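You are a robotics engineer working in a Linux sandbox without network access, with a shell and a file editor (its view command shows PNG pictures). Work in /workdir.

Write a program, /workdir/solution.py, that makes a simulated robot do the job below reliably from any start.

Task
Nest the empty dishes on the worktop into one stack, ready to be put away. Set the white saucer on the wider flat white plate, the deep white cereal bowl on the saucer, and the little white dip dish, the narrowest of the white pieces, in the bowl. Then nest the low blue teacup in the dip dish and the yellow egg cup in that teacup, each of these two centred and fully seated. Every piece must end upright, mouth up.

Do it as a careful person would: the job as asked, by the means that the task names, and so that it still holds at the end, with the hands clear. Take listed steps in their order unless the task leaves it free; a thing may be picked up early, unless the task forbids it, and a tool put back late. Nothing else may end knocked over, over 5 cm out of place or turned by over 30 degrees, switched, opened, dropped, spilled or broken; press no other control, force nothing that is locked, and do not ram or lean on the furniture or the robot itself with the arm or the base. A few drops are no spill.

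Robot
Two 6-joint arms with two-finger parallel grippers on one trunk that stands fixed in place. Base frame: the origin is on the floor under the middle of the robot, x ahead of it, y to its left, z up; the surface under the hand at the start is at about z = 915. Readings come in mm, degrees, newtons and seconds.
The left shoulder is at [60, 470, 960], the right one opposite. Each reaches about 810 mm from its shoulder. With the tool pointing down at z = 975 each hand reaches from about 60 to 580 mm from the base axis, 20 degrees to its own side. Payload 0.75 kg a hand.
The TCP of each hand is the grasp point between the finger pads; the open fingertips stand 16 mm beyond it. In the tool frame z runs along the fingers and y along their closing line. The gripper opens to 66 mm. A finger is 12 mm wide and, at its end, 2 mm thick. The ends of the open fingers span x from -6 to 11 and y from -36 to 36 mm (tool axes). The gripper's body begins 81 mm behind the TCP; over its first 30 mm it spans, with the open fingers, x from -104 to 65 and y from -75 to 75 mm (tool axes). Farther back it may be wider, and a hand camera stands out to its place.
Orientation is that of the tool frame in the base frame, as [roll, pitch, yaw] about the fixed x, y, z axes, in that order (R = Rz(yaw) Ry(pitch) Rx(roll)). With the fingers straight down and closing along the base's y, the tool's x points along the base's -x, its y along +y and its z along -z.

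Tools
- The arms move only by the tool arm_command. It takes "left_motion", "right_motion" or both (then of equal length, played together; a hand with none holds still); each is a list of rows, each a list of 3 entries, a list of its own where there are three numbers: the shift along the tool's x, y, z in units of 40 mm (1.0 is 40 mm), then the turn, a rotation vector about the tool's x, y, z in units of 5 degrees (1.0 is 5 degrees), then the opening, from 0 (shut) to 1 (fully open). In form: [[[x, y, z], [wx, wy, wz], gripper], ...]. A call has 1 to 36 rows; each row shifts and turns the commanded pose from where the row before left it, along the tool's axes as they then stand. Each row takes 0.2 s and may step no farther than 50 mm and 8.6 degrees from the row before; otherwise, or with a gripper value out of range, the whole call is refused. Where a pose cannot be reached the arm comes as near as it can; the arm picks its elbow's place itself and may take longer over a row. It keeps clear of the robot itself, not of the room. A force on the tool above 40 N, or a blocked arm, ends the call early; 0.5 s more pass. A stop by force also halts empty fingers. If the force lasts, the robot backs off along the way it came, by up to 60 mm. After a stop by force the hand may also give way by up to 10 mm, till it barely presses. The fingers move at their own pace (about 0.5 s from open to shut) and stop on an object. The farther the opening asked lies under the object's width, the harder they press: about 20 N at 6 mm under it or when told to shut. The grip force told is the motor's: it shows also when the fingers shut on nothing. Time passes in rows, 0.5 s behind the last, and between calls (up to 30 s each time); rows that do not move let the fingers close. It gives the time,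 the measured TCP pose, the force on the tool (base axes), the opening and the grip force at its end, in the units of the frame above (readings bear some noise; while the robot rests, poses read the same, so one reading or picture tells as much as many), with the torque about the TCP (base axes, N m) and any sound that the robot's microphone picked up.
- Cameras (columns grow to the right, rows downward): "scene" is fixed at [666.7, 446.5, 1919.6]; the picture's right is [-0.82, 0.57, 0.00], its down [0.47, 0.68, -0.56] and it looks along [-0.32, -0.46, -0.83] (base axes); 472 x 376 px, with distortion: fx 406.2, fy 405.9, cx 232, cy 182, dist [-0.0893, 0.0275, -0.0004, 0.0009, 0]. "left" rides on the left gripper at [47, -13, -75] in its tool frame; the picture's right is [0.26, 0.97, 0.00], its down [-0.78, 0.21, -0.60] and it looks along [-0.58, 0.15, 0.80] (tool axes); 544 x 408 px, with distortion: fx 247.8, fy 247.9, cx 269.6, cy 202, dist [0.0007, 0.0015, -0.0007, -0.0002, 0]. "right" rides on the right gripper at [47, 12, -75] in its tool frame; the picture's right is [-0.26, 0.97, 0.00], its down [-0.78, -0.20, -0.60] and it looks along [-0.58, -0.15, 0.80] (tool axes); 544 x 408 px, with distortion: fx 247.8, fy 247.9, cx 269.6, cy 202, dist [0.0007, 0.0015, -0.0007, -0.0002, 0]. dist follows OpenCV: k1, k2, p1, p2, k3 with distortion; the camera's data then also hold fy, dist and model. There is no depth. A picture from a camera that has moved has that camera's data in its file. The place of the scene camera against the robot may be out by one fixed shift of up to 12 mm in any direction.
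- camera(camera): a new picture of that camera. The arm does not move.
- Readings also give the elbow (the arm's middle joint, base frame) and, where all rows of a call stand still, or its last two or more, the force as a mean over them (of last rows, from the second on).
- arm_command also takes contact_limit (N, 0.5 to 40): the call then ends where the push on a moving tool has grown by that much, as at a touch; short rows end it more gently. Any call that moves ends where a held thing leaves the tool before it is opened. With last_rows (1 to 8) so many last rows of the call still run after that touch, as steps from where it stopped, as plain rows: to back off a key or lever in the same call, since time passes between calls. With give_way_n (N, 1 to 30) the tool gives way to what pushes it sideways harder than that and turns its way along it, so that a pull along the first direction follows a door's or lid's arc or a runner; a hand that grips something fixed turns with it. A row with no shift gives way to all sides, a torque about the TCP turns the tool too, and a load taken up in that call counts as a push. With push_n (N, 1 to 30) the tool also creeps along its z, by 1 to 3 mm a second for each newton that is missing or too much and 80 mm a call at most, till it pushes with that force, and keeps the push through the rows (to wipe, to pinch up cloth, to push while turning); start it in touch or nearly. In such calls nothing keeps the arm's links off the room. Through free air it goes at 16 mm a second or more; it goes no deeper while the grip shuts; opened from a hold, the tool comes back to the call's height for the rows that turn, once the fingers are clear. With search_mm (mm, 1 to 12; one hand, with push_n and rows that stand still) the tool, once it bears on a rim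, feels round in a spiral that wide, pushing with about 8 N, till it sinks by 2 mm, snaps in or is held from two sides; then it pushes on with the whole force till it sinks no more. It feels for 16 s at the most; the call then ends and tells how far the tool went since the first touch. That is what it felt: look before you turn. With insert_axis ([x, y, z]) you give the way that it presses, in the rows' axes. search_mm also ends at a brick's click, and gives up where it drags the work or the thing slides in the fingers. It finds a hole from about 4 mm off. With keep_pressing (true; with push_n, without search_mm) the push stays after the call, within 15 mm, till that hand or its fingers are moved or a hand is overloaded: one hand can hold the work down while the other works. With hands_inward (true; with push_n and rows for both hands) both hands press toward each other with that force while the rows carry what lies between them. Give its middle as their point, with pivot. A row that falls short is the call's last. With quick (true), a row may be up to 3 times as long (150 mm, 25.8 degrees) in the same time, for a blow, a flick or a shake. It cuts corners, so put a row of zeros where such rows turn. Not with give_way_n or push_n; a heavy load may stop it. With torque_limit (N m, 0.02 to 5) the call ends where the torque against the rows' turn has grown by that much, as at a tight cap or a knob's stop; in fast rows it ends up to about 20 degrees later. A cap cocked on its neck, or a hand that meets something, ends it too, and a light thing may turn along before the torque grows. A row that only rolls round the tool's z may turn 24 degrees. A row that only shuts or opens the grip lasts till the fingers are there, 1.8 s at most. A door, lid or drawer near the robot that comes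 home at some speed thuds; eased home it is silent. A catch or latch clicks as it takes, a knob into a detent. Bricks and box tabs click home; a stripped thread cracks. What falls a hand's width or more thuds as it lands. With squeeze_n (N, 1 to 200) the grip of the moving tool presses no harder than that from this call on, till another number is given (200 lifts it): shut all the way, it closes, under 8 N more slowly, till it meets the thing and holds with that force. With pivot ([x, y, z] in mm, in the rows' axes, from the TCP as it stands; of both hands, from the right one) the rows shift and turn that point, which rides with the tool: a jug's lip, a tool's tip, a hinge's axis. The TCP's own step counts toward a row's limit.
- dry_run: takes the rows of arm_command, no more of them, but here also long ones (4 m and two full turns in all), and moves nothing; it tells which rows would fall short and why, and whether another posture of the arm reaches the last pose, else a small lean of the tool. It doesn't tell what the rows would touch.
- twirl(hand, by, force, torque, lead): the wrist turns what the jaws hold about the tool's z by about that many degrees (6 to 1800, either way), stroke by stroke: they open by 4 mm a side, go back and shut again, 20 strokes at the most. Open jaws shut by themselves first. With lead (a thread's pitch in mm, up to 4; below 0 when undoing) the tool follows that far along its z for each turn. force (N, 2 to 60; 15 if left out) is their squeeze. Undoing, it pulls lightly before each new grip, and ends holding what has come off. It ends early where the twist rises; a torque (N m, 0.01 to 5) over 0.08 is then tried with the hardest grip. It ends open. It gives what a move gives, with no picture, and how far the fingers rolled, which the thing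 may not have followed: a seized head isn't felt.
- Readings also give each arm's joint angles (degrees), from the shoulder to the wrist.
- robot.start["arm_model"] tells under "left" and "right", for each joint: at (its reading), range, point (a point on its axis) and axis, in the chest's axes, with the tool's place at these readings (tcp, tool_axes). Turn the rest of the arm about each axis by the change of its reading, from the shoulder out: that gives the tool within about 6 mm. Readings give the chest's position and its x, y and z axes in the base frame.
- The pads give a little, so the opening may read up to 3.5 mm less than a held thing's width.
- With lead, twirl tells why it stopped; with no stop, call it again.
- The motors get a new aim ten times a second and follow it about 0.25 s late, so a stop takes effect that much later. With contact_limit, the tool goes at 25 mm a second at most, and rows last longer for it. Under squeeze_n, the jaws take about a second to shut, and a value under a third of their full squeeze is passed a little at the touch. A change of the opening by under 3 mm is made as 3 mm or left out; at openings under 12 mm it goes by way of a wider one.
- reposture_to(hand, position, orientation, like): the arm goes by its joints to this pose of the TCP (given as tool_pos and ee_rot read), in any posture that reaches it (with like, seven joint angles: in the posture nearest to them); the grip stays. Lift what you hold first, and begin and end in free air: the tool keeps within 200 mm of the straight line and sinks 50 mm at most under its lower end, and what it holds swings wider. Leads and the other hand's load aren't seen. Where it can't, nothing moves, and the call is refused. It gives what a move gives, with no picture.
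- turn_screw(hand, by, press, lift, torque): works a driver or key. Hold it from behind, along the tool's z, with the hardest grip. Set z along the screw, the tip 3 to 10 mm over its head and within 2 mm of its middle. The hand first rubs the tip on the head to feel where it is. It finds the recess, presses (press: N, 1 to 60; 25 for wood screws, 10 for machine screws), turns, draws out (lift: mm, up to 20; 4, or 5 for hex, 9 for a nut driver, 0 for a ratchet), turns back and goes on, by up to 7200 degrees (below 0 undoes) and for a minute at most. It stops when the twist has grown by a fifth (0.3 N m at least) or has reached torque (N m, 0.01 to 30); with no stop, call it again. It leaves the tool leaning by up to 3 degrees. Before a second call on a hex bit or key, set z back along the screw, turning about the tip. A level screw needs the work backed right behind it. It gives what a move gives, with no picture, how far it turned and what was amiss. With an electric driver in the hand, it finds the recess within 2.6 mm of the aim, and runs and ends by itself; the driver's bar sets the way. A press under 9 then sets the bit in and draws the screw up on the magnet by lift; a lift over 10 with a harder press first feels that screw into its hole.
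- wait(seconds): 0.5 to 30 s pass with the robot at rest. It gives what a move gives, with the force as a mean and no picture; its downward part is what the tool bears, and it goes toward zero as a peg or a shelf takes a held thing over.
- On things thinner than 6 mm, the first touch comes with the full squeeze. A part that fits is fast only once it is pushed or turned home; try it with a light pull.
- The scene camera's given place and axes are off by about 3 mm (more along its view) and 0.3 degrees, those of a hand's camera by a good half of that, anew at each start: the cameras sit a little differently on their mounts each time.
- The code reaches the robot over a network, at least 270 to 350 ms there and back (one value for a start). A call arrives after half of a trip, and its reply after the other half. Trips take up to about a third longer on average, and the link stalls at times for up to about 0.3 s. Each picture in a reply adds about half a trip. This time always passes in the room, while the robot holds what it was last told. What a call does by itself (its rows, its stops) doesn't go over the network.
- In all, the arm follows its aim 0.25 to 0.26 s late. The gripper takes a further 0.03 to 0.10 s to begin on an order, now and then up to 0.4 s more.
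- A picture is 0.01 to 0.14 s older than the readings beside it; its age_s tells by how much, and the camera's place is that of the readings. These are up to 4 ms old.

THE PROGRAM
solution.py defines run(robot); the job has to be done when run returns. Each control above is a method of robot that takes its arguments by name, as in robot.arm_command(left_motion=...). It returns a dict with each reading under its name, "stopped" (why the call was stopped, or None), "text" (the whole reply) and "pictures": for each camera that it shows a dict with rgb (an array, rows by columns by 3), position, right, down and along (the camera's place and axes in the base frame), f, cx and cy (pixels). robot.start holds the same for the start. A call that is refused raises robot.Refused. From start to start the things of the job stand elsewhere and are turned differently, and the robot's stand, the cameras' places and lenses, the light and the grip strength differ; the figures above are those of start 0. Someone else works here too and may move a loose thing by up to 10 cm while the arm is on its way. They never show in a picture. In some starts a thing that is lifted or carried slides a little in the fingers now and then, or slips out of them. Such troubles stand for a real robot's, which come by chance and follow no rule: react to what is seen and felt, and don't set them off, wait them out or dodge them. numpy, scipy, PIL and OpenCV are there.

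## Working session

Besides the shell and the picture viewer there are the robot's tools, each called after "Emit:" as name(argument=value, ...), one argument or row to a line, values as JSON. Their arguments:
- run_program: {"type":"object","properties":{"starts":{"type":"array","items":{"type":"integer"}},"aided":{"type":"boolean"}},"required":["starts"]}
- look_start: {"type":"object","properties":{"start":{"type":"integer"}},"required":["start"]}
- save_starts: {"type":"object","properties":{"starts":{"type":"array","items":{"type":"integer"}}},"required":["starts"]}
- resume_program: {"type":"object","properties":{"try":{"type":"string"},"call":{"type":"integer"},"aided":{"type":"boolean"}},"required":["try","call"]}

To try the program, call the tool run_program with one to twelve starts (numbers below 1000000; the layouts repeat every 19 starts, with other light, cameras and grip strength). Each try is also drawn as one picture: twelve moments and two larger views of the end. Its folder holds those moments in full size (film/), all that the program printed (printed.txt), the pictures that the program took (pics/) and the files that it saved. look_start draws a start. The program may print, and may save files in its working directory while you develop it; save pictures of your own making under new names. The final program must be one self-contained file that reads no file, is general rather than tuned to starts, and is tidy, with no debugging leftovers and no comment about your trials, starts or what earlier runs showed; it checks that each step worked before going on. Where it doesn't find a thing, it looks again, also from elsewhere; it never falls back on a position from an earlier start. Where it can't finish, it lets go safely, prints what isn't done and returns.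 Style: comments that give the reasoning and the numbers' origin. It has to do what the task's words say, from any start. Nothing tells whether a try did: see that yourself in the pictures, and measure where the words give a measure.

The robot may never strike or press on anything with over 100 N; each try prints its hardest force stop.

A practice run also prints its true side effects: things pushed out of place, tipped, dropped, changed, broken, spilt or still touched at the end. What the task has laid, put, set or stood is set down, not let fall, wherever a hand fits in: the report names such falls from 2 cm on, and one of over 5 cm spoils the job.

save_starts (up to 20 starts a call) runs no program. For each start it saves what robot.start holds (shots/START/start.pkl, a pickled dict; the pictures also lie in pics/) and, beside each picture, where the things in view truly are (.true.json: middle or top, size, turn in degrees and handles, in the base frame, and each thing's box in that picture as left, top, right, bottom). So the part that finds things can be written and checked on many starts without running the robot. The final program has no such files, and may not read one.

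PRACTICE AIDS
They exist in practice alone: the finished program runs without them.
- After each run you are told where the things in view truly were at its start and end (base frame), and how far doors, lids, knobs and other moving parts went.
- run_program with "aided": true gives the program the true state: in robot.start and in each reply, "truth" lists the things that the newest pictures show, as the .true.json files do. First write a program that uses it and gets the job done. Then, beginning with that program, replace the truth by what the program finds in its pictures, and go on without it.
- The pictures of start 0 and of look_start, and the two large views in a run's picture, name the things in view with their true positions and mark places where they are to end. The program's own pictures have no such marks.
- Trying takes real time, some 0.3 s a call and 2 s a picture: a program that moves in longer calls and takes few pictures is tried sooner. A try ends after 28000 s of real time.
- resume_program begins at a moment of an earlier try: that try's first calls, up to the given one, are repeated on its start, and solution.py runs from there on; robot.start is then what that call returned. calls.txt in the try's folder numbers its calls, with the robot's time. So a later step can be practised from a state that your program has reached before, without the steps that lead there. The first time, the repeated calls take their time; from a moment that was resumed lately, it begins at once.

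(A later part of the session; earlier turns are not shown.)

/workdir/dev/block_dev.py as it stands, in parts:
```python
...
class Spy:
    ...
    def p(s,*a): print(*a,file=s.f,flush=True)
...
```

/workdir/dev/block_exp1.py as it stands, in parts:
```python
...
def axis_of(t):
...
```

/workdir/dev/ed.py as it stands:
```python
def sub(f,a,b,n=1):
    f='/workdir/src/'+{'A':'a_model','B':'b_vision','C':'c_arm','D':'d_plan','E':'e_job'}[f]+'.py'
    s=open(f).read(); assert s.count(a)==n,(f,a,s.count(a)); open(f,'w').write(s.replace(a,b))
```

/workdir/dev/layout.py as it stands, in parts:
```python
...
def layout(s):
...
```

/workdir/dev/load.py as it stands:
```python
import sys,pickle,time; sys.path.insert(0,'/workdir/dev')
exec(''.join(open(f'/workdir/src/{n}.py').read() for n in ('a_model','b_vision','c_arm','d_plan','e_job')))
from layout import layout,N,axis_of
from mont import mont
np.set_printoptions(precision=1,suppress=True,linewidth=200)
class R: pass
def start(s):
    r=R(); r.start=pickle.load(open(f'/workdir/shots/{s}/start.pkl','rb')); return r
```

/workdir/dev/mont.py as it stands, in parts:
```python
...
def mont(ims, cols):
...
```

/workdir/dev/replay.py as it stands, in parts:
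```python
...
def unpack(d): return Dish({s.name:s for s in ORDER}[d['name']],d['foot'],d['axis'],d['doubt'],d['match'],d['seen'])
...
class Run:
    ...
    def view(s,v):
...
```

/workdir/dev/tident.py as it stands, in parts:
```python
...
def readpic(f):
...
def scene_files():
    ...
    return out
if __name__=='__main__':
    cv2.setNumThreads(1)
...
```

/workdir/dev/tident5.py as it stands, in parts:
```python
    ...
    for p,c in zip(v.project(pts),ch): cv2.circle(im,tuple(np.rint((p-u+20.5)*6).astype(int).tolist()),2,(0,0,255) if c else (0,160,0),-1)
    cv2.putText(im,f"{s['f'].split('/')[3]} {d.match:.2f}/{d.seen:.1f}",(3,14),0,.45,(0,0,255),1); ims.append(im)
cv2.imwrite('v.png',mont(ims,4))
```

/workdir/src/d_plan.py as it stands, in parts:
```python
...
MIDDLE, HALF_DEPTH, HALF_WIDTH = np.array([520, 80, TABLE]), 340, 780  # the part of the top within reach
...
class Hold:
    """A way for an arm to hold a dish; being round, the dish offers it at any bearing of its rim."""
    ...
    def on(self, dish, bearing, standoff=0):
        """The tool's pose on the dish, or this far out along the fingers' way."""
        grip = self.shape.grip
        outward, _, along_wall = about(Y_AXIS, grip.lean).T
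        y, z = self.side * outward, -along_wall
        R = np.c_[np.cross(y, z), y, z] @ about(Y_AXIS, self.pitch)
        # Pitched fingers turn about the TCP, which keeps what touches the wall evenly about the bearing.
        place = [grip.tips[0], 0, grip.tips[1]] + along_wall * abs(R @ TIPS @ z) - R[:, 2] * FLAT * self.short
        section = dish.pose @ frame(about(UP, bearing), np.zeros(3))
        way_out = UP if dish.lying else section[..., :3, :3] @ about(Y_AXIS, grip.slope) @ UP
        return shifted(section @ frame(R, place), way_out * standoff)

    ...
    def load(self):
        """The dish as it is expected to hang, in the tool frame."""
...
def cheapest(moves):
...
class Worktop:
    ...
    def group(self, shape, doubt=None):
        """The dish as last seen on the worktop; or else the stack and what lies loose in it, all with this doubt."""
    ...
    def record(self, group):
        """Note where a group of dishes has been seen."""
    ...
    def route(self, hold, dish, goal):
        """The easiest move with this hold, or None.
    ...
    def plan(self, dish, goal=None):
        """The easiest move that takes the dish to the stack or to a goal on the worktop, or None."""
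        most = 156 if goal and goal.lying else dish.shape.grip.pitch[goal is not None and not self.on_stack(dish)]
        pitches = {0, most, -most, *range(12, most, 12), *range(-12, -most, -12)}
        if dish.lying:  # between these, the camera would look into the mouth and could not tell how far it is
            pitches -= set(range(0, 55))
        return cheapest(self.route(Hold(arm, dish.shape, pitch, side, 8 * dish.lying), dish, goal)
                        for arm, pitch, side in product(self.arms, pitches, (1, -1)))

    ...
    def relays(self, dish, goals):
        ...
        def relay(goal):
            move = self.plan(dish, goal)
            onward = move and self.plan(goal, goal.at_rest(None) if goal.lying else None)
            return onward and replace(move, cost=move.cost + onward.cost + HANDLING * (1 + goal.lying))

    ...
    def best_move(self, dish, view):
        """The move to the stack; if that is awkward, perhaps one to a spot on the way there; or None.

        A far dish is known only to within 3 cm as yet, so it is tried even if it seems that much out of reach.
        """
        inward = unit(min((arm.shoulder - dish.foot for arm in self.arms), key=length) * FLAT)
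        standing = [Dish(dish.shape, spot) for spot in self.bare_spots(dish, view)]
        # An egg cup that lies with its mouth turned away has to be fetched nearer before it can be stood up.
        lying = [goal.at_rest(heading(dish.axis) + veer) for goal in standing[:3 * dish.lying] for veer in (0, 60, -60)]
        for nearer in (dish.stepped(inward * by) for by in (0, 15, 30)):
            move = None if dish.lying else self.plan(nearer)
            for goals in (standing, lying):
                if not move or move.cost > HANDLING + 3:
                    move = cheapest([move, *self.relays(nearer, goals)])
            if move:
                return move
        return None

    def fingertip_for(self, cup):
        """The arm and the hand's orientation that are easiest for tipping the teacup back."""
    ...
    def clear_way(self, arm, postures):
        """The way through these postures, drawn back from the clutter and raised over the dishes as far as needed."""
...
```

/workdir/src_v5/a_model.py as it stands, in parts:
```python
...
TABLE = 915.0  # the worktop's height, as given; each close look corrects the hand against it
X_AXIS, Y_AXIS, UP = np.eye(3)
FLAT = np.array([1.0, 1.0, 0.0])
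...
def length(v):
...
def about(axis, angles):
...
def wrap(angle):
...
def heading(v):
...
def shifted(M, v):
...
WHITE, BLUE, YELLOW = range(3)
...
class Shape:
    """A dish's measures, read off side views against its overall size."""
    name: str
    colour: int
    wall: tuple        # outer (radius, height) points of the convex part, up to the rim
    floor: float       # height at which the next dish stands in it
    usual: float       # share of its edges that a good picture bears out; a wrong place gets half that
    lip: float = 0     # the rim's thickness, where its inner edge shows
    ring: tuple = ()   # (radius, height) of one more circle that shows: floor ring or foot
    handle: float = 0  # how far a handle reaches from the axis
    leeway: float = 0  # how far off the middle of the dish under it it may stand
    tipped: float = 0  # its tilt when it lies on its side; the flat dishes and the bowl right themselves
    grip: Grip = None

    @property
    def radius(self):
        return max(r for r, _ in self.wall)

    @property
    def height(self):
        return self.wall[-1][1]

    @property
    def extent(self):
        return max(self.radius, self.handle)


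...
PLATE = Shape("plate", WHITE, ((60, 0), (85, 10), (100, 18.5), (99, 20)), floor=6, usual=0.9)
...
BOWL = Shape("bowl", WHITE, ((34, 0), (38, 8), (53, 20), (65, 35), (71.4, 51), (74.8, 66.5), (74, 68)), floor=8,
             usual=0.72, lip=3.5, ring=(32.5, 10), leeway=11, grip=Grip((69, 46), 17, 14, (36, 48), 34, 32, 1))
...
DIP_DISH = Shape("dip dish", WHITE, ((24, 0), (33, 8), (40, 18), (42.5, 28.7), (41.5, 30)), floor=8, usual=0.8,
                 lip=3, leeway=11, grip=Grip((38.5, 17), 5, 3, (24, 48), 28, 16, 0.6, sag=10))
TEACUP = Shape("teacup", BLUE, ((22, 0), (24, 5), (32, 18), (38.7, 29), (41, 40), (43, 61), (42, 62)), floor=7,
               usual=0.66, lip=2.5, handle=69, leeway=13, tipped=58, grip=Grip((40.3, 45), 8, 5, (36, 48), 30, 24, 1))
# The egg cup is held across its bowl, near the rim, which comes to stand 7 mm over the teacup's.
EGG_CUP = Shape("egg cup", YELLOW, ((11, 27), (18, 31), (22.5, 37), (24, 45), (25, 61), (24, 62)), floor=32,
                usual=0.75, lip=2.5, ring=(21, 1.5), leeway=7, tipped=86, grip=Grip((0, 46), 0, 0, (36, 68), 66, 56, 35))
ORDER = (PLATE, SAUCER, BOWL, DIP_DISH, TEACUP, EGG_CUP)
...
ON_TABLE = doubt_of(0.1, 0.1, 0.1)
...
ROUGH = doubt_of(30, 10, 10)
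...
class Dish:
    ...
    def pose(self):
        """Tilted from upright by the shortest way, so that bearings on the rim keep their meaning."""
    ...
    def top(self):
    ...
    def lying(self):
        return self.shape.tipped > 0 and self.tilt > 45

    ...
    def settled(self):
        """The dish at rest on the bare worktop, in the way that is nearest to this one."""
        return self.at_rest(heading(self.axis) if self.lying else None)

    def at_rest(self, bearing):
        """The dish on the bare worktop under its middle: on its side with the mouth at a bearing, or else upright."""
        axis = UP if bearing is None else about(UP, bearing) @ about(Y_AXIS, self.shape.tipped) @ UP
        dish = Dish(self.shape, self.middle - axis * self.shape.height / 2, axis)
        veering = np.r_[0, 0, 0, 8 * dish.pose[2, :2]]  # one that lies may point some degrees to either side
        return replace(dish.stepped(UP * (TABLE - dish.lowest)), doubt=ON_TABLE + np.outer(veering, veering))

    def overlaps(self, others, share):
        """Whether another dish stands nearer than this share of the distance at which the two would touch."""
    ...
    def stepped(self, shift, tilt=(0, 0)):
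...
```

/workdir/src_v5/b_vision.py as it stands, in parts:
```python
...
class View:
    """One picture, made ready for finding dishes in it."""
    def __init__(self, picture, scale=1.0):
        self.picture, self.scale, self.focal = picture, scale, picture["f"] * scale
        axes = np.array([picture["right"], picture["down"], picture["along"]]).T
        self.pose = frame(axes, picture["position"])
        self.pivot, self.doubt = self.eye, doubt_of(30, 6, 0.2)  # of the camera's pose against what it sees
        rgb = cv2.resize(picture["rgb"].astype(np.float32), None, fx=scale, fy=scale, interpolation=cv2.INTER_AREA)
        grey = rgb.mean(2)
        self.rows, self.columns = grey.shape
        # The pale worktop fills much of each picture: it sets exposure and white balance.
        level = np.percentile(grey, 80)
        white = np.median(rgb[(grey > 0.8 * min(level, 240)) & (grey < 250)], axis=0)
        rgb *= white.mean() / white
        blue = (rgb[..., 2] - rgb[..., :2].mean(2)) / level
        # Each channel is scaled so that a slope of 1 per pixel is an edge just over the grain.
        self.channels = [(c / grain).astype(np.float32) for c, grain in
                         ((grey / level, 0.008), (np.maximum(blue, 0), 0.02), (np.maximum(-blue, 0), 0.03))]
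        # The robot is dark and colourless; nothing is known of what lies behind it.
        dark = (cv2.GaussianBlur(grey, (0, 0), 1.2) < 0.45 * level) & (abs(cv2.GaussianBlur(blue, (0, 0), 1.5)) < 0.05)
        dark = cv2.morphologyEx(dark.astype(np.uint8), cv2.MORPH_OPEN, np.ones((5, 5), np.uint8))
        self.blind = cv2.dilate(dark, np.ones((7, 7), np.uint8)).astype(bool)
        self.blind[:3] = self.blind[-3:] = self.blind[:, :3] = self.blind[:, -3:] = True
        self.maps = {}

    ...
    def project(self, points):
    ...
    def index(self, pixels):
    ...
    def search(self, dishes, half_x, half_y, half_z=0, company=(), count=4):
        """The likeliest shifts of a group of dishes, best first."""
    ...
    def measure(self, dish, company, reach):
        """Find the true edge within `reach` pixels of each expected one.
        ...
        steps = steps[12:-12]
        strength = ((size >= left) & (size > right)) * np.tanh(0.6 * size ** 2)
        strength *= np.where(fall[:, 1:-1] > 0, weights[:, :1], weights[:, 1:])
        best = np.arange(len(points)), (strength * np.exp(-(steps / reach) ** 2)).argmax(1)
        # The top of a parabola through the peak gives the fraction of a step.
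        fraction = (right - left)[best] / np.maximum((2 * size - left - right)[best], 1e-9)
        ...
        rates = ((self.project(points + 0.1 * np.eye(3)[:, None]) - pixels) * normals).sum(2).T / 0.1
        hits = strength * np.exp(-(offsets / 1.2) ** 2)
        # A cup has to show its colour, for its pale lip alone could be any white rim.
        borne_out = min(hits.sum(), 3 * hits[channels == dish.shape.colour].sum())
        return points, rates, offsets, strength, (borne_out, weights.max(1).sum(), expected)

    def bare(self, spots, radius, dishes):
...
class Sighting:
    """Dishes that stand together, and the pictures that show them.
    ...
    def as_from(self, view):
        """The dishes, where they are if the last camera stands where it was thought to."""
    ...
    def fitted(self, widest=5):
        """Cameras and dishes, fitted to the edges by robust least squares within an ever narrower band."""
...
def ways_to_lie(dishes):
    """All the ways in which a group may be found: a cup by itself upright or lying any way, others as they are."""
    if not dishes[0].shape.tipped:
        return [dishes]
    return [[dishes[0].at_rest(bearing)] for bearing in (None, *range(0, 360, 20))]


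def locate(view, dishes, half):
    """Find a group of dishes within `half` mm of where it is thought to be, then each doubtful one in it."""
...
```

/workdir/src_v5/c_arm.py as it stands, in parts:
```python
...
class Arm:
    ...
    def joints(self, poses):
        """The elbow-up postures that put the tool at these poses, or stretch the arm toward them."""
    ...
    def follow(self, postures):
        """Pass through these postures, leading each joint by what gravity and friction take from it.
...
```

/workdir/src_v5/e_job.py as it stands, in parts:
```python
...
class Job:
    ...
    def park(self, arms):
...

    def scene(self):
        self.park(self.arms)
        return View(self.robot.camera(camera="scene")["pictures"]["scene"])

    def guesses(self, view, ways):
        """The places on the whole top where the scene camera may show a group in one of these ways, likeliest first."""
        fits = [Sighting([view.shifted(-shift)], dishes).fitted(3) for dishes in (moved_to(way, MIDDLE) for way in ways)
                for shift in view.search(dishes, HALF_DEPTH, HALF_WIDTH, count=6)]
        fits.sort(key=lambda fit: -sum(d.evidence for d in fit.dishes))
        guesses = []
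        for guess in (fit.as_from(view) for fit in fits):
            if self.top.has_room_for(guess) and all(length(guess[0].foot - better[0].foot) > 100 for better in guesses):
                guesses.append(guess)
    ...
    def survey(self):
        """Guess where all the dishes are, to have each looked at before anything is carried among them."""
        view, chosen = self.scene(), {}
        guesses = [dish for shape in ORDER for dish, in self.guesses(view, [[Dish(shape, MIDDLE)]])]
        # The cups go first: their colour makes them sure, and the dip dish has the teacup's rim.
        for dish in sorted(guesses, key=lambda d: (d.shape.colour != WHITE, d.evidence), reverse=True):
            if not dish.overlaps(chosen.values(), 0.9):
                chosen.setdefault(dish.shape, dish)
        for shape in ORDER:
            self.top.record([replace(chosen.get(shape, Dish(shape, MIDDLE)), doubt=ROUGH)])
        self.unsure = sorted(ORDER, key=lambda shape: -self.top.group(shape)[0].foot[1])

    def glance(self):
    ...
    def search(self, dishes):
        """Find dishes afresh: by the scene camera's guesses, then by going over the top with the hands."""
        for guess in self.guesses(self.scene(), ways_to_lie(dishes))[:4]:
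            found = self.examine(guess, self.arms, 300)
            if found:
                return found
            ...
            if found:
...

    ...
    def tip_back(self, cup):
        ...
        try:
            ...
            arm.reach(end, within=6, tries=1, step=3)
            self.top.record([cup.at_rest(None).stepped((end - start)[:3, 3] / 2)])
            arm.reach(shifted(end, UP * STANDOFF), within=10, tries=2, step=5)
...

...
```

View /workdir/dev/v.png

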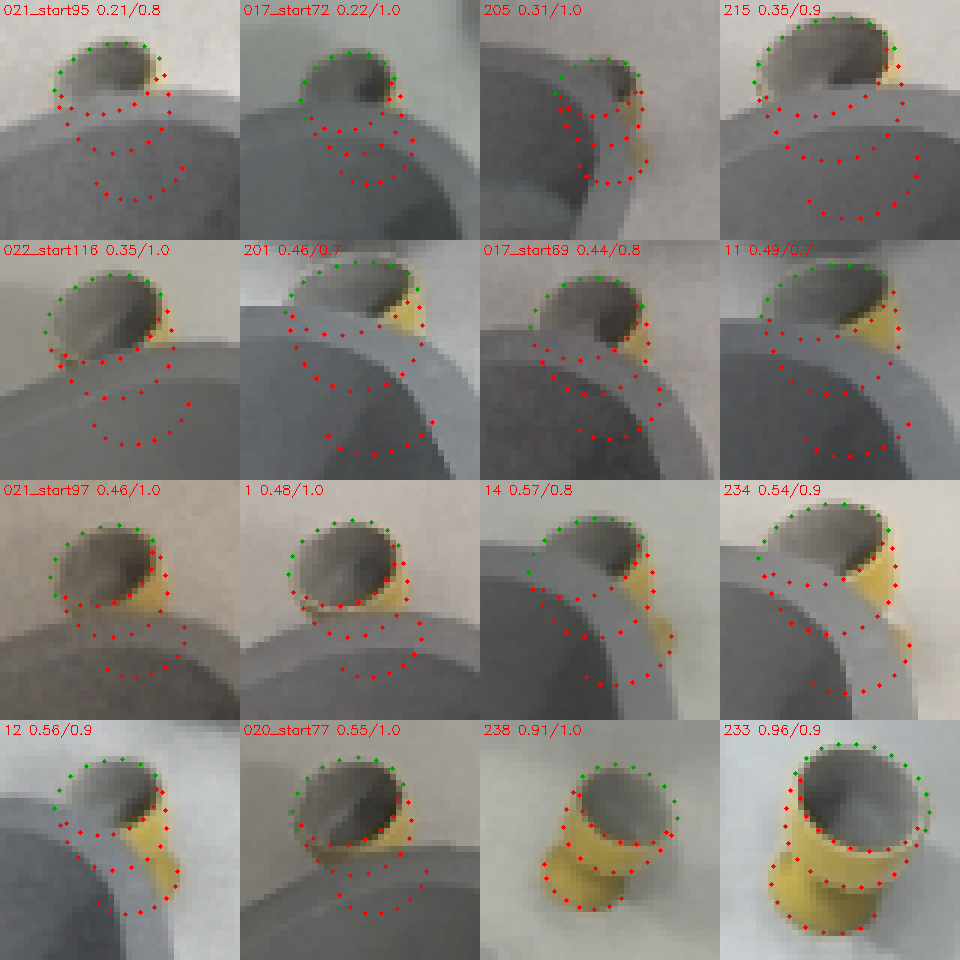

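```bash
cd /workdir/dev; cat > tident6.py <<'E'
from tident import *
H=pickle.load(open('ident_hand.pkl','rb'))
ev=lambda s:s['dish']['match']*np.sqrt(s['dish']['seen'])
rating=lambda s:s['dish']['match']*min(s['dish']['seen']/.4,1)
G={}
for h in H: G.setdefault((h['run'],h['n']),[]).append(h)
SH={s.name:s for s in ORDER}
lost=[];kept=[];nt=nf=0
for k,c in G.items():
    for sh in ORDER:
        own=[h for h in c if h['shape']==sh.name and rating(h)>.7 and (abs(h['at']-MIDDLE)[:2]<[340,780]).all()]
        seen=[]
        for h in sorted(own,key=lambda h:-rating(h)):
            if any(length(h['at']-x)<60 for x in seen): continue
            seen.append(h['at'])
            riv=max([r for r in c if r['shape']!=sh.name and length(r['at']-h['at'])<.8*(SH[r['shape']].radius+sh.radius)],key=rating,default=None)
            m=rating(riv) if riv else 0
            true=h['err']<45
            s=f"{k} {sh.name} {h['dish']['match']:.2f}/{h['dish']['seen']:.2f} err{h['err']:.0f} tint{h['feat'][0]:.2f} rival {riv and (riv['shape'],round(riv['dish']['match'],2),round(riv['dish']['seen'],2))}"
            nt+=true; nf+=not true
            if true and m>rating(h)-.05: lost.append(s)
            if not true and m<rating(h)+.05: kept.append(s)
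print(nt,nf,'LOST',*lost,'KEPT',*kept,sep='\n')
E
python3 tident6.py | sed 's/np.float64//g'
```

```text
370
61
LOST
('020_start77', 18) bowl 0.97/0.43 err11 tint0.00 rival ('plate', (1.05), (0.42))
('020_start92', 19) bowl 0.74/1.00 err23 tint0.00 rival ('plate', (0.86), (0.91))
('022_start108', 11) teacup 1.04/1.00 err5 tint0.19 rival ('dip dish', (1.02), (1.0))
('022_start112', 18) bowl 0.99/0.41 err7 tint0.00 rival ('plate', (1.04), (0.38))
KEPT
('020_start77', 18) plate 1.05/0.42 err430 tint0.00 rival ('bowl', (0.97), (0.43))
('020_start79', 24) plate 1.05/0.40 err288 tint0.00 rival None
('020_start81', 13) bowl 0.73/0.46 err51 tint0.00 rival None
('020_start92', 13) bowl 0.77/0.90 err287 tint0.00 rival ('plate', (0.69), (0.88))
('020_start92', 19) plate 0.86/0.91 err209 tint0.00 rival ('bowl', (0.74), (1.0))
('020_start92', 21) egg cup 1.00/1.00 err48 tint0.63 rival None
('020_start93', 11) bowl 0.73/0.75 err839 tint0.00 rival None
('022_start108', 11) dip dish 1.02/1.00 err411 tint0.10 rival ('teacup', (1.04), (1.0))
('022_start110', 25) dip dish 0.74/0.88 err531 tint0.18 rival None
('022_start111', 13) bowl 0.72/0.89 err292 tint0.00 rival ('plate', (0.69), (0.87))
('022_start112', 18) plate 1.04/0.38 err341 tint0.00 rival ('bowl', (0.99), (0.41))
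('022_start112', 18) bowl 0.76/0.50 err246 tint0.00 rival ('saucer', (0.58), (0.67))
('022_start115', 40) dip dish 0.77/1.00 err570 tint0.37 rival None
('022_start117', 21) dip dish 0.76/1.00 err600 tint0.18 rival ('teacup', (0.6), (1.0))
```

```bash
cd /workdir/dev && python3 - <<'E'
from ed import sub
sub('B', """        hits = strength * np.exp(-(offsets / 1.2) ** 2)
        # A cup has to show its colour, for its pale lip alone could be any white rim.
""", """        hits = strength * np.exp(-(offsets / 1.2) ** 2)
        if dish.shape.colour == WHITE and len(company) == 1:  # the teacup and the mugs have the dip dish's rim
            hits *= np.clip(2 - self.tint[self.index(pixels)], 0, 1)
        # A cup has to show its colour, for its pale lip alone could be any white rim.
""")
sub('B', """        # The robot is dark and colourless;""", """        self.tint = cv2.GaussianBlur(self.channels[BLUE] + self.channels[YELLOW], (0, 0), 2)
        # The robot is dark and colourless;""")
E
cat > tident7.py <<'E'
from tident import *
S=pickle.load(open('ident_scene.pkl','rb')); H=pickle.load(open('ident_hand.pkl','rb'))
V={}; runs={}; WH=[s.name for s in ORDER[:4]]
ev=lambda s:s['dish']['match']*np.sqrt(s['dish']['seen'])
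S=[s for s in S if s['shape'] in WH and ev(s)>.6]; H=[s for s in H if s['shape'] in WH and ev(s)>.6]
def new(v,s):
    v.pose=s['pose']; d=unpack(s['dish']); keep=v.tint; out=[]
    for k in (0,1,.75,.5):
        v.tint=keep*k; b,vis,e=v.measure(d,[d],2)[-1]; out.append(b/max(vis,10)/d.shape.usual)
    v.tint=keep; s['new']=out
for s in S:
    if s['f'] not in V: V={s['f']:View(readpic(s['f']))}
    new(V[s['f']],s)
for s in H:
    if s['run'] not in runs: runs={s['run']:Run(s['run'])}
    k=(s['run'],s['n'])
    if k not in V: V={k:runs[s['run']].view(s['given'])}
    new(V[k],s)
for name,D in (('scene',S),('hand',H)):
    for sh in ORDER[:4]:
        T=np.array([s['new'] for s in D if s['shape']==sh.name and s['err']<30 and ev(s)>.7]); r=T[:,1:]/T[:,:1]
        print(name,sh.name,len(T),'true ratio min/2/10',np.percentile(r,[0,2,10],axis=0).T.round(2).tolist())
    F=np.array([s['new'] for s in D if s['shape']=='dip dish' and s['err']>60 and (abs(s['at']-MIDDLE)[:2]<[340,780]).all()])
    print('  false dips',len(F),np.percentile(F,[50,90,97,100],axis=0).T.round(2).tolist())
E
python3 tident7.py
```

```text
scene plate 150 true ratio min/2/10 [[0.83, 0.96, 1.0], [0.84, 1.0, 1.0], [0.89, 1.0, 1.0]]
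scene saucer 131 true ratio min/2/10 [[0.82, 0.95, 0.99], [0.93, 0.99, 1.0], [1.0, 1.0, 1.0]]
scene bowl 168 true ratio min/2/10 [[0.94, 1.0, 1.0], [0.99, 1.0, 1.0], [1.0, 1.0, 1.0]]
scene dip dish 142 true ratio min/2/10 [[1.0, 1.0, 1.0], [1.0, 1.0, 1.0], [1.0, 1.0, 1.0]]
  false dips 229 [[0.71, 0.84, 0.88, 0.95], [0.43, 0.65, 0.72, 0.83], [0.49, 0.66, 0.74, 0.85], [0.59, 0.7, 0.75, 0.86]]
hand plate 86 true ratio min/2/10 [[0.57, 0.98, 1.0], [0.79, 0.99, 1.0], [0.96, 1.0, 1.0]]
hand saucer 84 true ratio min/2/10 [[0.86, 0.99, 1.0], [0.92, 1.0, 1.0], [0.99, 1.0, 1.0]]
hand bowl 63 true ratio min/2/10 [[0.83, 0.86, 1.0], [0.9, 0.91, 1.0], [0.97, 0.97, 1.0]]
hand dip dish 122 true ratio min/2/10 [[0.87, 0.95, 1.0], [0.88, 0.97, 1.0], [0.89, 0.98, 1.0]]
  false dips 67 [[0.66, 0.77, 0.82, 1.02], [0.4, 0.61, 0.65, 0.67], [0.47, 0.62, 0.67, 0.67], [0.55, 0.64, 0.67, 0.81]]
```

```bash
cd /workdir/dev && python3 - <<'E'
from ed import sub
sub('B', "hits *= np.clip(2 - self.tint[self.index(pixels)], 0, 1)", "hits *= ~self.coloured[self.index(pixels)]")
sub('B', "self.tint = cv2.GaussianBlur(self.channels[BLUE] + self.channels[YELLOW], (0, 0), 2)", "self.coloured = cv2.GaussianBlur(self.channels[BLUE] + self.channels[YELLOW], (0, 0), 2) > 2")
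sub('E', '''    def scene(self):
        self.park(self.arms)
        return View(self.robot.camera(camera="scene")["pictures"]["scene"])
''', '''    def scene(self):
        self.park(self.arms)
        return View(self.robot.camera(camera="scene")["pictures"]["scene"])

    def whole_scene(self):
        """The scene without the arms, which are dark: the brighter of two pictures with them in different places."""
        picture = self.scene().picture
        for arm in self.arms:  # turned inward, over the robot's own stand
            arm.follow(self.top.clear_way(arm, [arm.rest - [70 * np.sign(arm.shoulder[1]), 0, 0, 0, 0, 0]]))
        other = self.robot.camera(camera="scene")["pictures"]["scene"]
        return View({**picture, "rgb": np.maximum(picture["rgb"], other["rgb"])})
''')
sub('E', '''        view, chosen = self.scene(), {}
        guesses = [dish for shape in ORDER for dish, in self.guesses(view, [[Dish(shape, MIDDLE)]])]
        # The cups go first: their colour makes them sure, and the dip dish has the teacup's rim.
        for dish in sorted(guesses, key=lambda d: (d.shape.colour != WHITE, d.evidence), reverse=True):
            if not dish.overlaps(chosen.values(), 0.9):
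                chosen.setdefault(dish.shape, dish)
        for shape in ORDER:
            self.top.record([replace(chosen.get(shape, Dish(shape, MIDDLE)), doubt=ROUGH)])
        self.unsure = sorted(ORDER, key=lambda shape: -self.top.group(shape)[0].foot[1])
''', '''        view, chosen = self.whole_scene(), {}
        guesses = [dish for shape in ORDER for dish, in self.guesses(view, [[Dish(shape, MIDDLE)]])]
        for dish in sorted(guesses, key=lambda guess: -guess.evidence):
            if not dish.overlaps(chosen.values(), 0.9):
                chosen.setdefault(dish.shape, dish)
        # The surest go first: seen from one side only, one white dish can pass for another that is still missing.
        self.unsure = [*chosen, *(shape for shape in ORDER if shape not in chosen)]
        for shape in ORDER:
            self.top.record([replace(chosen.get(shape, Dish(shape, MIDDLE)), doubt=ROUGH)])
''')
sub('E', "self.guesses(self.scene(), ways_to_lie(dishes))[:4]", "self.guesses(self.whole_scene(), ways_to_lie(dishes))[:4]")
E
cat > tsurvey.py <<'E'
from tident import *
def one(a):
    f,no=a; view=View(readpic(f))
    job=Job(start(no%19)); job.whole_scene=lambda:view; job.survey(); th=layout(no%19); s=''
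    for sh,n in zip(ORDER,N):
        g=job.top.group(sh)[0]; e=length((g.foot-axis_of(th[n]))[:2]); m=(job.top.stack[0] if sh is PLATE else job.top.loose[sh])
        true=Dish(sh,np.r_[axis_of(th[n])[:2],TABLE]); _,v,x=view.measure(true,[true],2)[-1]
        if e>40: s+=f' {sh.name} e{e:.0f} m{m.match:.2f}/{m.seen:.1f} at{g.foot[:2].round()} vis{v/x:.1f} #{job.unsure.index(sh)};'
    return s and f.split('/')[3]+s
if __name__=='__main__':
    cv2.setNumThreads(1); D=scene_files()
    with Pool(2) as p: print(len(D),*filter(None,p.map(one,D,1)),sep='\n')
E
export OMP_NUM_THREADS=1 OPENBLAS_NUM_THREADS=1; python3 tsurvey.py
```

```text
138
10 saucer e272 m0.00/0.0 at[520.  80.] vis0.4 #5;
204 saucer e278 m0.00/0.0 at[520.  80.] vis0.7 #5;
205 egg cup e626 m0.62/1.0 at[ 766. -673.] vis1.0 #5;
208 dip dish e765 m0.58/1.0 at[ 249. -626.] vis0.7 #5;
226 dip dish e240 m0.43/1.0 at[309. -85.] vis0.4 #5;
227 dip dish e529 m0.74/1.0 at[ 528. -444.] vis1.0 #5;
238 bowl e1111 m0.49/1.0 at[581. 713.] vis0.4 #5;
241 saucer e482 m0.90/1.0 at[ 336. -195.] vis0.8 #1; bowl e461 m0.64/0.8 at[287. 249.] vis1.0 #5;
245 bowl e768 m0.61/1.0 at[247. 575.] vis0.8 #5;
246 dip dish e607 m0.59/1.0 at[ 749. -481.] vis1.0 #5;
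252 saucer e646 m0.70/1.0 at[838. 649.] vis0.6 #5;
016_start56 dip dish e627 m0.66/1.0 at[ 743. -505.] vis1.0 #5;
017_start72 egg cup e566 m0.43/1.0 at[ 711. -619.] vis1.0 #5;
017_start75 teacup e932 m0.39/1.0 at[ 554. -291.] vis0.7 #5;
022_start110 saucer e622 m0.39/1.0 at[770. -41.] vis0.3 #5;
022_start113 plate e965 m0.51/1.0 at[ 699. -546.] vis0.7 #5;
022_start115 saucer e1065 m0.27/1.0 at[ 579. -660.] vis0.3 #5;
022_start117 bowl e1006 m0.78/1.0 at[784. 660.] vis0.6 #5;
```

```bash
cd /workdir/dev; cat > tident8.py <<'E'
from tident import *
ims=[]
for f,no in scene_files():
    if f.split('/')[3] not in ('227','246','016_start56','241'): continue
    view=View(readpic(f)); th=layout(no%19); im=view.picture['rgb'][:,:,::-1].copy()
    sh=BOWL if no==241 else DIP_DISH; true=Dish(sh,np.r_[axis_of(th[N[ORDER.index(sh)]])[:2],TABLE])
    t=locate(view,[true],30); print(no,'true',round(t.dishes[0].match,2),round(t.dishes[0].seen,2),end=' ranks: ')
    dishes=[Dish(sh,MIDDLE)]
    for i,shift in enumerate(view.search(dishes,HALF_DEPTH,HALF_WIDTH,count=14)):
        fit=Sighting([view.shifted(-shift)],dishes).fitted(3); d=fit.as_from(view)[0]
        print(f"{d.match:.2f}"+'*'*int(length((d.foot-true.foot)[:2])<40),end=' ')
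        cv2.putText(im,str(i),tuple(np.rint(view.project(d.top)).astype(int).tolist()),0,.35,(0,0,255),1)
    print(); ims.append(cv2.resize(im,None,fx=1.4,fy=1.4))
cv2.imwrite('v.png',mont(ims,2))
E
python3 tident8.py
```

```text
227 true 0.57 1.0 ranks: 0.19 0.45 0.74 0.12 0.57* 0.24 0.00 0.63 0.25 0.56 0.55 0.32 0.11 0.43 
241 true 0.83 1.0 ranks: 0.85* 0.57* 0.64 0.47 0.68 0.63 0.44 0.57* 0.68 0.49 0.49 0.40 0.38 0.48 
246 true 0.43 0.84 ranks: 0.59 0.18 0.46 0.12 0.22 0.37 0.34 0.74 0.20 0.20 0.78 0.44 0.12 0.56 
56 true 0.59 1.0 ranks: 0.66 0.26 0.55 0.59* 0.29 0.30 0.30 0.35 0.52* 0.25 0.38 0.56 0.50 0.07 
```

View /workdir/dev/v.png

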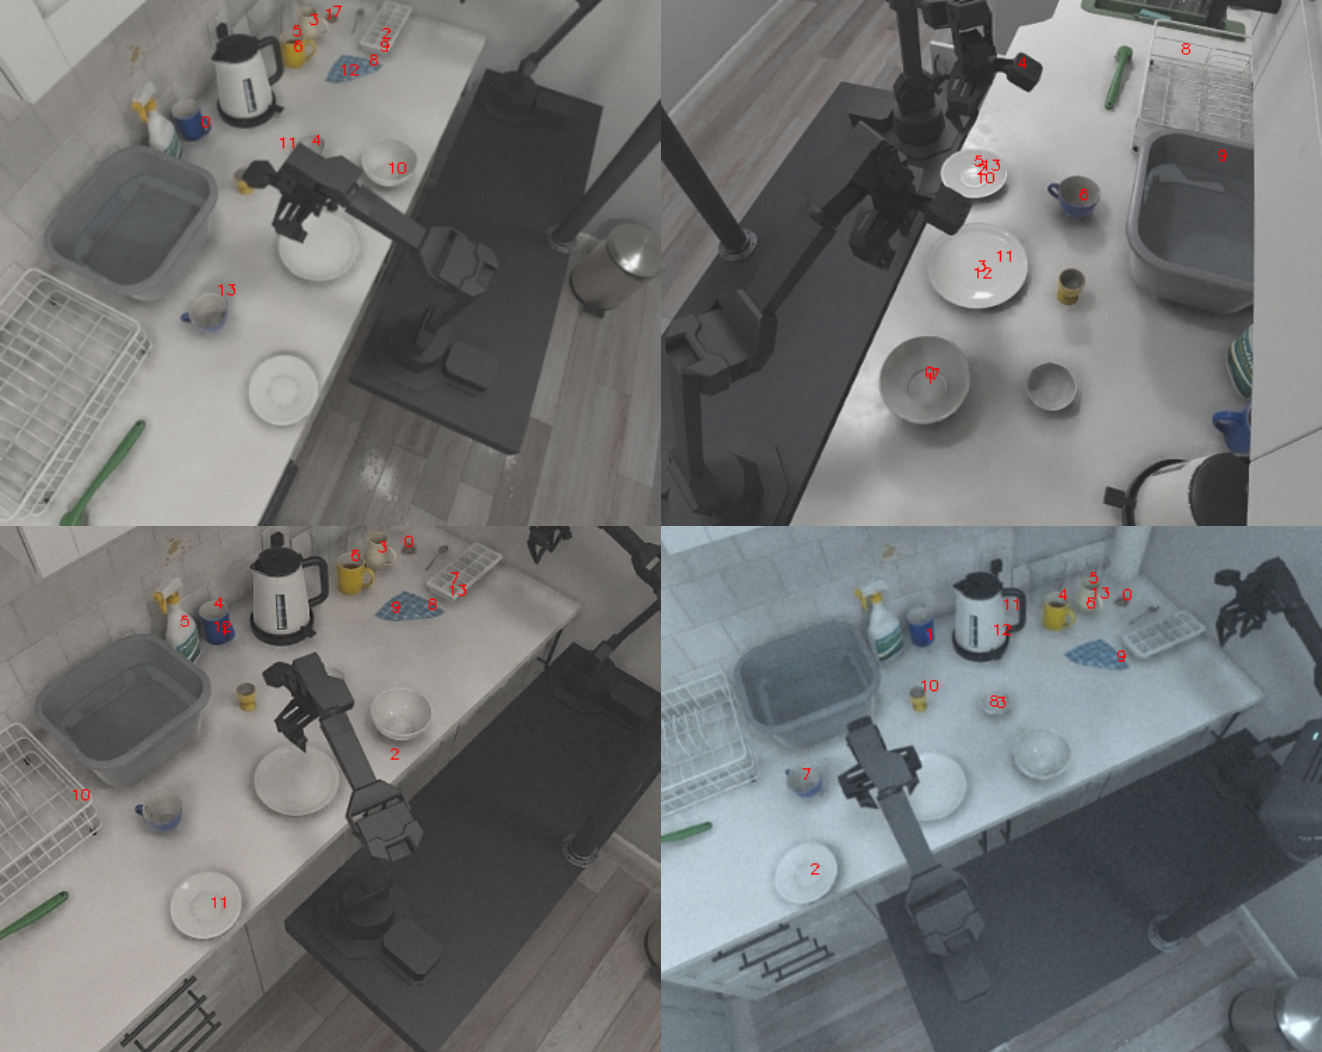

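```bash
cd /workdir/dev; cat tlieplan.py; cat block_resume.py; grep -E "tea.*t[0-9]+|PLAN|##" ../runs/018_start66/trace.txt | head -24 | cut -c1-150; grep -n "Setback" ../runs/017_start66/trace.txt | head -3
```

```text
from load import *
rng=np.random.default_rng(int(sys.argv[1]))
for s in rng.permutation(19):
  for sh in (EGG_CUP,):
    r=start(s); job=Job(r); top=job.top; th=layout(s); t0=time.time()
    for q,n in zip(ORDER,N):
        top.places.append(Dish(q,np.r_[axis_of(th[n])[:2],TABLE])); top.record(top.places[-1:])
    top.handle=th['teacup']['yaw']; view=View(r.start['pictures']['scene'])
    while top.next is not sh: top.loose.pop(top.next); top.stack.append(top.seat)
    a=top.loose[sh].foot; b=top.stack[0].foot
    while True:
        p=a+(b-a)*rng.uniform(0,.3)+rng.normal(size=3)*FLAT*(25 if sh is TEACUP else 50)
        if length(p-b)>100+sh.radius and p[0]>300 and p[0]<a[0]+20: break
    az=rng.uniform(0,360); d=Dish(sh,p).at_rest(az); top.loose[sh]=d; top.places.append(d); top.handle=az+rng.choice([-55,55])
    near=min(top.arms,key=lambda a:length(p-a.shoulder))
    line=f'{s:2d} {sh.name[:3]} {p[:2]} r{length(p-near.shoulder):.0f} az{wrap(az-heading(p-near.shoulder)):.0f}'
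    if sh is TEACUP:
        try:
            arm,R=top.fingertip_for(d); line+=f' {arm.side} lean{np.degrees(np.arccos(-R[2,2])):.0f} {arm.joints(stroke(d,R)[0]).round()}'
        except Lost as e: line+=' LOST'
    else:
      for k in range(3):
        m=top.best_move(d,view)
        if not m: line+=' NONE'; break
        arm=m.hold.arm; P=m.hold.on(d,m.bearings[0]); Q=m.postures
        line+=f' | {arm.side[0]} p{m.hold.pitch} c{m.cost:.1f} b{wrap(m.bearings[0]-heading(d.axis)):.0f} f{np.degrees(np.arccos(-P[2,2])):.0f} dq{abs(np.diff(np.vstack([arm.joints(P),Q]),axis=0)).max():.0f}'
        if not m.goal: break
        d=m.goal; top.loose[sh]=d; line+=f' ->{d.foot[0]:.0f},{d.foot[1]:.0f} t{d.tilt:.0f}'
    print(line,f'{time.time()-t0:.0f}s',flush=True)

# ---- resume: rebuild the job's state from the truth
_Spy_init=Spy.__init__
def spy_init(s,robot):
    _Spy_init(s,robot)
    print('resume keys',[k for k in robot.start if k in('arm_model','pictures','truth','chest position','left_tool_pos')],list(robot.start.get('pictures',{})))
    st=dict(pickle.load(open('/workdir/shots/0/start.pkl','rb'))) if 'arm_model' not in robot.start else dict(robot.start)
    st.update({k:v for k,v in s.wait(seconds=0.5).items() if k!='pictures'})
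    st['pictures']={c:s.camera(camera=c)['pictures'][c] for c in('left','right','scene')}
    s.start=st
Spy.__init__=spy_init
_init2=Job.__init__
def init2(self,robot):
    _init2(self,robot); top=self.top; R=SPY[0]
    self.park(self.arms); R.camera(camera='scene')
    P=true_mid(R.t(PLATE),PLATE)
    for sh in ORDER:
        t=R.t(sh); m=true_mid(t,sh) if t else P
        d=Dish(sh,np.r_[m[:2],TABLE])
        if length((m-P)[:2])<30 and top.next is sh: top.stack.append(d)
        else: top.loose[sh]=replace(d,doubt=ROUGH); self.unsure.append(sh)
    top.stack=top.seated(IN_STACK); self.unsure.insert(0,PLATE); top.places.append(top.stack[0]); top.handle=R.t(TEACUP)['yaw']
    top.places+=[Dish(EGG_CUP,np.array([620.,-250,TABLE]))]
Job.__init__=init2
  12 exam tea 0.27/1.0 t0.0 est[363.8 -29.4] true[362.8 -37.5 944. ]t58
  12 exam tea 0.79/1.0 t58.1 est[364.1 -29.7] true[362.8 -37.5 944. ]t58
  12 exam tea 0.78/1.0 t58.8 est[368.7 -32.6] true[362.8 -37.5 944. ]t58
PLAN 16 tip back [362.8 -37.5 944. ]t58
  18 pick tea 0.86/0.7 t58.0 est[363.  -30.8] true[362.8 -37.5 944. ]t58
  24 exam tea 0.86/1.0 t0.0 est[355.1 -79.3] true[354.9 -74.5 946. ]t0
PLAN 26 teacup right pitch -12 side -1 bearings 270 270 cost 0.7 None handle 130
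  28 pick tea 0.91/1.0 t0.0 est[352.2 -72.6] true[354.9 -74.5 946. ]t0
  30 pick tea 1.03/0.9 t0.0 est[352.5 -75.1] true[354.9 -74.5 946. ]t0
  42 exam tea 0.79/0.4 1.01/0.2 1.25/0.6 0.99/0.6 1.09/0.9 t0.8 rel[  4.3  -0.6 106.4] err[-1.7  0.7  1.4] T1
  45 exam tea 0.89/0.6 1.06/0.4 1.18/0.7 0.86/0.7 1.00/0.9 t1.2 rel[  5.1   1.5 106. ] err[-1.9  2.8  2. ] T1
  45 BOTH tea 0.84/0.5 1.05/0.3 1.21/0.7 0.92/0.6 1.04/0.9 t1.2 rel[  5.1   0.2 105.8] err[-1.9  1.5  1.8] T1
  49 watch tea 0.83/0.6 1.10/0.4 1.19/0.7 0.92/0.6 1.02/0.9 t0.2 rel[ 0.4 -3.3 83.7] err[-0.6  2.1  0.7] T1
  53 watch tea 0.82/0.6 1.07/0.4 1.22/0.7 1.07/0.4 0.94/0.8 t0.8 rel[ 3.8 -1.8 52.9] err[-1.2  1.6 -0.1] T0
  57 watch tea 0.77/0.6 1.02/0.4 1.12/0.7 0.69/0.2 0.93/0.6 t0.8 rel[ 2.5 -2.3 29.3] err[-0.6  1.  -0.7] T1
   58 seat w 3.1 bow[ 476. -177.  961.]t0 dip[ 481. -180.  951.]t2 tea[ 484.  -184.4  977. ]t1
   60 open w 24.1 bow[ 476. -177.  961.]t0 dip[ 481. -180.  950.]t0 tea[ 484.2 -184.2  977. ]t3
   61 out bow[ 476. -177.  961.]t0 dip[ 481. -180.  950.]t0 tea[ 484.2 -184.2  977. ]t3
  65 exam tea 0.91/0.6 1.06/0.4 1.13/0.9 1.06/0.1 0.82/0.8 t4.5 rel[-0.2 -4.6 22.7] err[-3.4 -0.4 -4.3] T3
  67 exam tea 0.76/0.5 1.10/0.2 1.04/0.6 0.00/0.0 0.97/0.7 t2.4 rel[ 1.4 -5.9 24.1] err[-1.8 -1.7 -2.9] T3
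  67 BOTH tea 0.83/0.5 1.06/0.3 1.08/0.7 1.03/0.1 0.85/0.8 t4.2 rel[ 0.2 -4.1 22. ] err[-3.   0.1 -5. ] T3
PLAN 69 egg cup right pitch -68 side 1 bearings 120 140 cost 18.1 (array([ 470., -345.,  915.]), 0) handle 130
  80 glance30 tea 0.59 0.22/0.5 est[ 477.2 -180.8] true[ 484.2 -184.2  977. ]t3
   85 seat w 44.5 dip[ 481. -180.  950.]t0 tea[ 484.2 -184.2  977. ]t3 egg[ 474. -344.  949.]t1
79:## 171 Setback: stopped in row 11 (right hand): the held thing left the tool; the commanded pose is now the measured one
98:## 196 Setback: the teacup is not where it was
111:## 211 Setback: the teacup is not where it was
```

```bash
cd /workdir; rm -rf src_v6; cp -r src src_v6; cd dev && python3 - <<'E'
from ed import sub
sub('A', "    tipped: float = 0  # its tilt when it lies on its side; the flat dishes and the bowl right themselves",
         "    tipped: tuple = ()  # tilts at which it can lie, on its handle or its side; the white dishes right themselves")
sub('A', "tipped=58,", "tipped=(42, 58),")
sub('A', "tipped=86,", "tipped=(86,),")
sub('A', "return self.shape.tipped > 0 and self.tilt > 45", "return bool(self.shape.tipped) and self.tilt > 30")
sub('A', '''        return self.at_rest(heading(self.axis) if self.lying else None)

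    def at_rest(self, bearing):
        """The dish on the bare worktop under its middle: on its side with the mouth at a bearing, or else upright."""
        axis = UP if bearing is None else about(UP, bearing) @ about(Y_AXIS, self.shape.tipped) @ UP
        dish = Dish(self.shape, self.middle - axis * self.shape.height / 2, axis)
        veering = np.r_[0, 0, 0, 8 * dish.pose[2, :2]]  # one that lies may point some degrees to either side
        return replace(dish.stepped(UP * (TABLE - dish.lowest)), doubt=ON_TABLE + np.outer(veering, veering))
''', '''        return self.at_rest(self.axis if self.lying else UP)

    def at_rest(self, axis):
        """The dish on the bare worktop under its middle, with its axis like this."""
        dish = Dish(self.shape, self.middle - axis * self.shape.height / 2, axis)
        # One that lies may point some degrees to either side, and the teacup may be propped higher or lower.
        x, y = dish.pose[2, :2]
        ways = np.array([[0, 0, 0, 8 * x, 8 * y], np.multiply([0, 0, -0.6 * np.hypot(x, y), y, -x], self.shape.handle / 10)])
        return replace(dish.stepped(UP * (TABLE - dish.lowest)), doubt=ON_TABLE + ways.T @ ways)
''')
sub('B', '''    if not dishes[0].shape.tipped:
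        return [dishes]
    return [[dishes[0].at_rest(bearing)] for bearing in (None, *range(0, 360, 20))]
''', '''    axes = [about(UP, bearing) @ about(Y_AXIS, tilt) @ UP for bearing in range(0, 360, 20) for tilt in dishes[0].shape.tipped]
    return [[dishes[0].at_rest(axis)] for axis in (UP, *axes)] if axes else [dishes]
''')
sub('D', "way_out = UP if dish.lying else section", "way_out = UP if self.short else section")
sub('D', '''        if dish.lying:  # between these, the camera would look into the mouth and could not tell how far it is
            pitches -= set(range(0, 55))
        return cheapest(self.route(Hold(arm, dish.shape, pitch, side, 8 * dish.lying), dish, goal)''', '''        short = 8 * (dish.lying and dish.shape is EGG_CUP)
        if short:  # between these, the camera would look into the mouth and could not tell how far it is
            pitches -= set(range(0, 55))
        return cheapest(self.route(Hold(arm, dish.shape, pitch, side, short), dish, goal)''')
sub('D', "goal.at_rest(None) if goal.lying", "goal.at_rest(UP) if goal.lying")
sub('D', "lying = [goal.at_rest(heading(dish.axis) + veer) for goal in standing[:3 * dish.lying] for veer in (0, 60, -60)]",
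 "lying = [goal.at_rest(about(UP, veer) @ dish.axis) for goal in standing[:3 * (dish.lying and dish.shape is EGG_CUP)] for veer in (0, 60, -60)]")
sub('E', "cup.at_rest(None)", "cup.at_rest(UP)")
E
cat > tcupplan.py <<'E'
from load import *
from multiprocessing import Pool
def one(k):
    rng=np.random.default_rng(k); s=k%19; sh=TEACUP
    r=start(s); job=Job(r); top=job.top; th=layout(s); t0=time.time()
    for q,n in zip(ORDER,N):
        top.places.append(Dish(q,np.r_[axis_of(th[n])[:2],TABLE])); top.record(top.places[-1:])
    top.handle=th['teacup']['yaw']; view=View(r.start['pictures']['scene'])
    while top.next is not sh: top.loose.pop(top.next); top.stack.append(top.seat)
    a=top.loose[sh].foot; b=top.stack[0].foot
    while True:
        p=a+(b-a)*rng.uniform(0,.8)+rng.normal(size=3)*FLAT*30
        if length(p-b)>128 and p[0]>280 and p[0]<max(a[0],b[0])+20: break
    az=rng.uniform(0,360); tilt=rng.choice([42,58,58]); d=Dish(sh,p).at_rest(about(UP,az)@about(Y_AXIS,tilt)@UP); top.loose[sh]=d; top.places.append(d); top.handle=az+rng.choice([-55,55])*(tilt>50)
    near=min(top.arms,key=lambda a:length(p-a.shoulder))
    line=f'{s:2d} t{tilt} r{length(p-near.shoulder):.0f} az{wrap(az-heading(p-near.shoulder)):4.0f} stack{length(p-b):.0f}/{wrap(az-heading(b-p)):4.0f}'
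    try: arm,R=top.fingertip_for(d); line+=' tip ok  '
    except Lost as e: line+=' tip LOST'
    except AttributeError: pass
    for k in range(3):
        m=top.best_move(d,view)
        if not m: line+=' NONE'; break
        arm=m.hold.arm; P=m.hold.on(d,m.bearings[0]); Q=m.postures
        line+=f' | {arm.side[0]} p{m.hold.pitch} c{m.cost:.1f} b{wrap(m.bearings[0]-heading(d.axis)):.0f} f{np.degrees(np.arccos(-P[2,2])):.0f} dq{abs(np.diff(np.vstack([arm.joints(P),Q]),axis=0)).max():.0f}'
        break
    return line+f' {time.time()-t0:.0f}s'
if __name__=='__main__':
    with Pool(2) as p: print(*p.map(one,range(int(sys.argv[1]),int(sys.argv[2])),1),sep='\n')
E
export OMP_NUM_THREADS=1 OPENBLAS_NUM_THREADS=1; time python3 tcupplan.py 0 40
```

```text
 0 t58 r570 az-121 stack151/  58 tip ok   | r p-12 c9.3 b177 f50 dq18 6s
 1 t58 r462 az 144 stack227/-123 tip ok   | l p48 c9.1 b-162 f52 dq9 5s
 2 t58 r505 az -99 stack138/ -50 tip ok   | l p-36 c9.6 b-176 f61 dq24 6s
 3 t42 r465 az  47 stack353/ 130 tip ok   | l p-36 c10.4 b-144 f27 dq12 5s
 4 t42 r566 az -11 stack137/  74 tip ok   NONE 10s
 5 t42 r516 az  50 stack207/ 173 tip ok   | l p48 c23.7 b112 f13 dq9 4s
 6 t58 r602 az -76 stack137/  24 tip ok   | l p-48 c13.0 b147 f41 dq15 4s
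 7 t42 r615 az 153 stack160/-133 tip ok   | l p48 c11.7 b162 f67 dq28 10s
 8 t58 r627 az-103 stack217/ -22 tip ok   | l p-36 c10.8 b178 f57 dq7 18s
 9 t42 r637 az -39 stack138/ 119 tip ok   NONE 10s
10 t58 r536 az-161 stack191/ -95 tip ok   | l p36 c10.0 b-63 f34 dq12 5s
11 t58 r473 az   8 stack322/  82 tip ok   | l p48 c39.0 b119 f20 dq9 6s
12 t58 r703 az 164 stack184/-118 tip ok   | l p36 c10.9 b154 f73 dq27 8s
13 t42 r484 az -12 stack294/  91 tip ok   | l p48 c17.6 b142 f32 dq6 4s
14 t58 r595 az-148 stack157/ -57 tip ok   | l p0 c10.1 b-138 f52 dq21 5s
15 t42 r464 az-159 stack157/ -81 tip ok   | l p24 c8.9 b-55 f32 dq20 6s
16 t58 r559 az-101 stack178/   3 tip ok   | l p-48 c9.3 b156 f47 dq19 5s
17 t58 r526 az  33 stack133/ 124 tip ok   | l p48 c32.5 b94 f10 dq15 9s
18 t58 r389 az -26 stack218/  95 tip ok   | l p-48 c42.4 b111 f15 dq10 22s
 0 t42 r610 az 160 stack217/-113 tip ok   | r p-48 c10.5 b178 f57 dq16 4s
 1 t58 r463 az 167 stack325/ -91 tip ok   | l p48 c9.2 b163 f76 dq8 5s
 2 t42 r523 az -57 stack143/   5 tip ok   | l p-48 c9.9 b159 f43 dq37 4s
 3 t42 r524 az-167 stack224/ -91 tip ok   | l p12 c10.1 b-65 f36 dq5 5s
 4 t58 r565 az -89 stack134/  -5 tip ok   | l p-48 c12.5 b165 f54 dq20 5s
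 5 t58 r511 az-118 stack159/   7 tip ok   | l p-48 c9.3 b147 f40 dq20 6s
 6 t58 r497 az  31 stack246/ 110 tip ok   | l p48 c47.2 b99 f10 dq11 8s
 7 t58 r502 az -22 stack214/  21 tip ok   | r p-48 c13.5 b167 f55 dq23 6s
 8 t42 r654 az  17 stack137/  95 tip ok   NONE 9s
 9 t42 r628 az-109 stack143/  39 tip ok   | r p-36 c10.1 b166 f40 dq19 5s
10 t58 r522 az  84 stack267/ 162 tip ok   NONE 23s
11 t42 r535 az -46 stack263/  32 tip ok   | l p48 c17.1 b178 f55 dq5 3s
12 t58 r687 az   6 stack134/  66 tip ok   | r p-48 c43.5 b-163 f76 dq17 3s
13 t58 r512 az -85 stack240/  19 tip ok   | l p-36 c8.8 b173 f54 dq8 5s
14 t42 r537 az-106 stack182/ -32 tip ok   | l p-36 c9.9 b-162 f57 dq24 5s
15 t42 r431 az-171 stack331/ -76 tip ok   | l p0 c9.1 b-144 f36 dq10 6s
16 t58 r577 az  65 stack232/ 175 tip ok   NONE 20s
17 t58 r510 az -89 stack149/  -2 tip ok   | l p-48 c9.9 b154 f46 dq17 5s
18 t58 r434 az  63 stack176/-162 tip ok   | l p-36 c11.1 b64 f34 dq24 5s
 0 t58 r599 az  -8 stack181/  71 tip ok   | r p-36 c9.4 b169 f52 dq17 5s
 1 t58 r451 az-118 stack218/ -30 tip ok   | l p-24 c8.7 b-169 f59 dq12 5s
real	2m28.126s
user	4m48.527s
sys	0m1.564s
```

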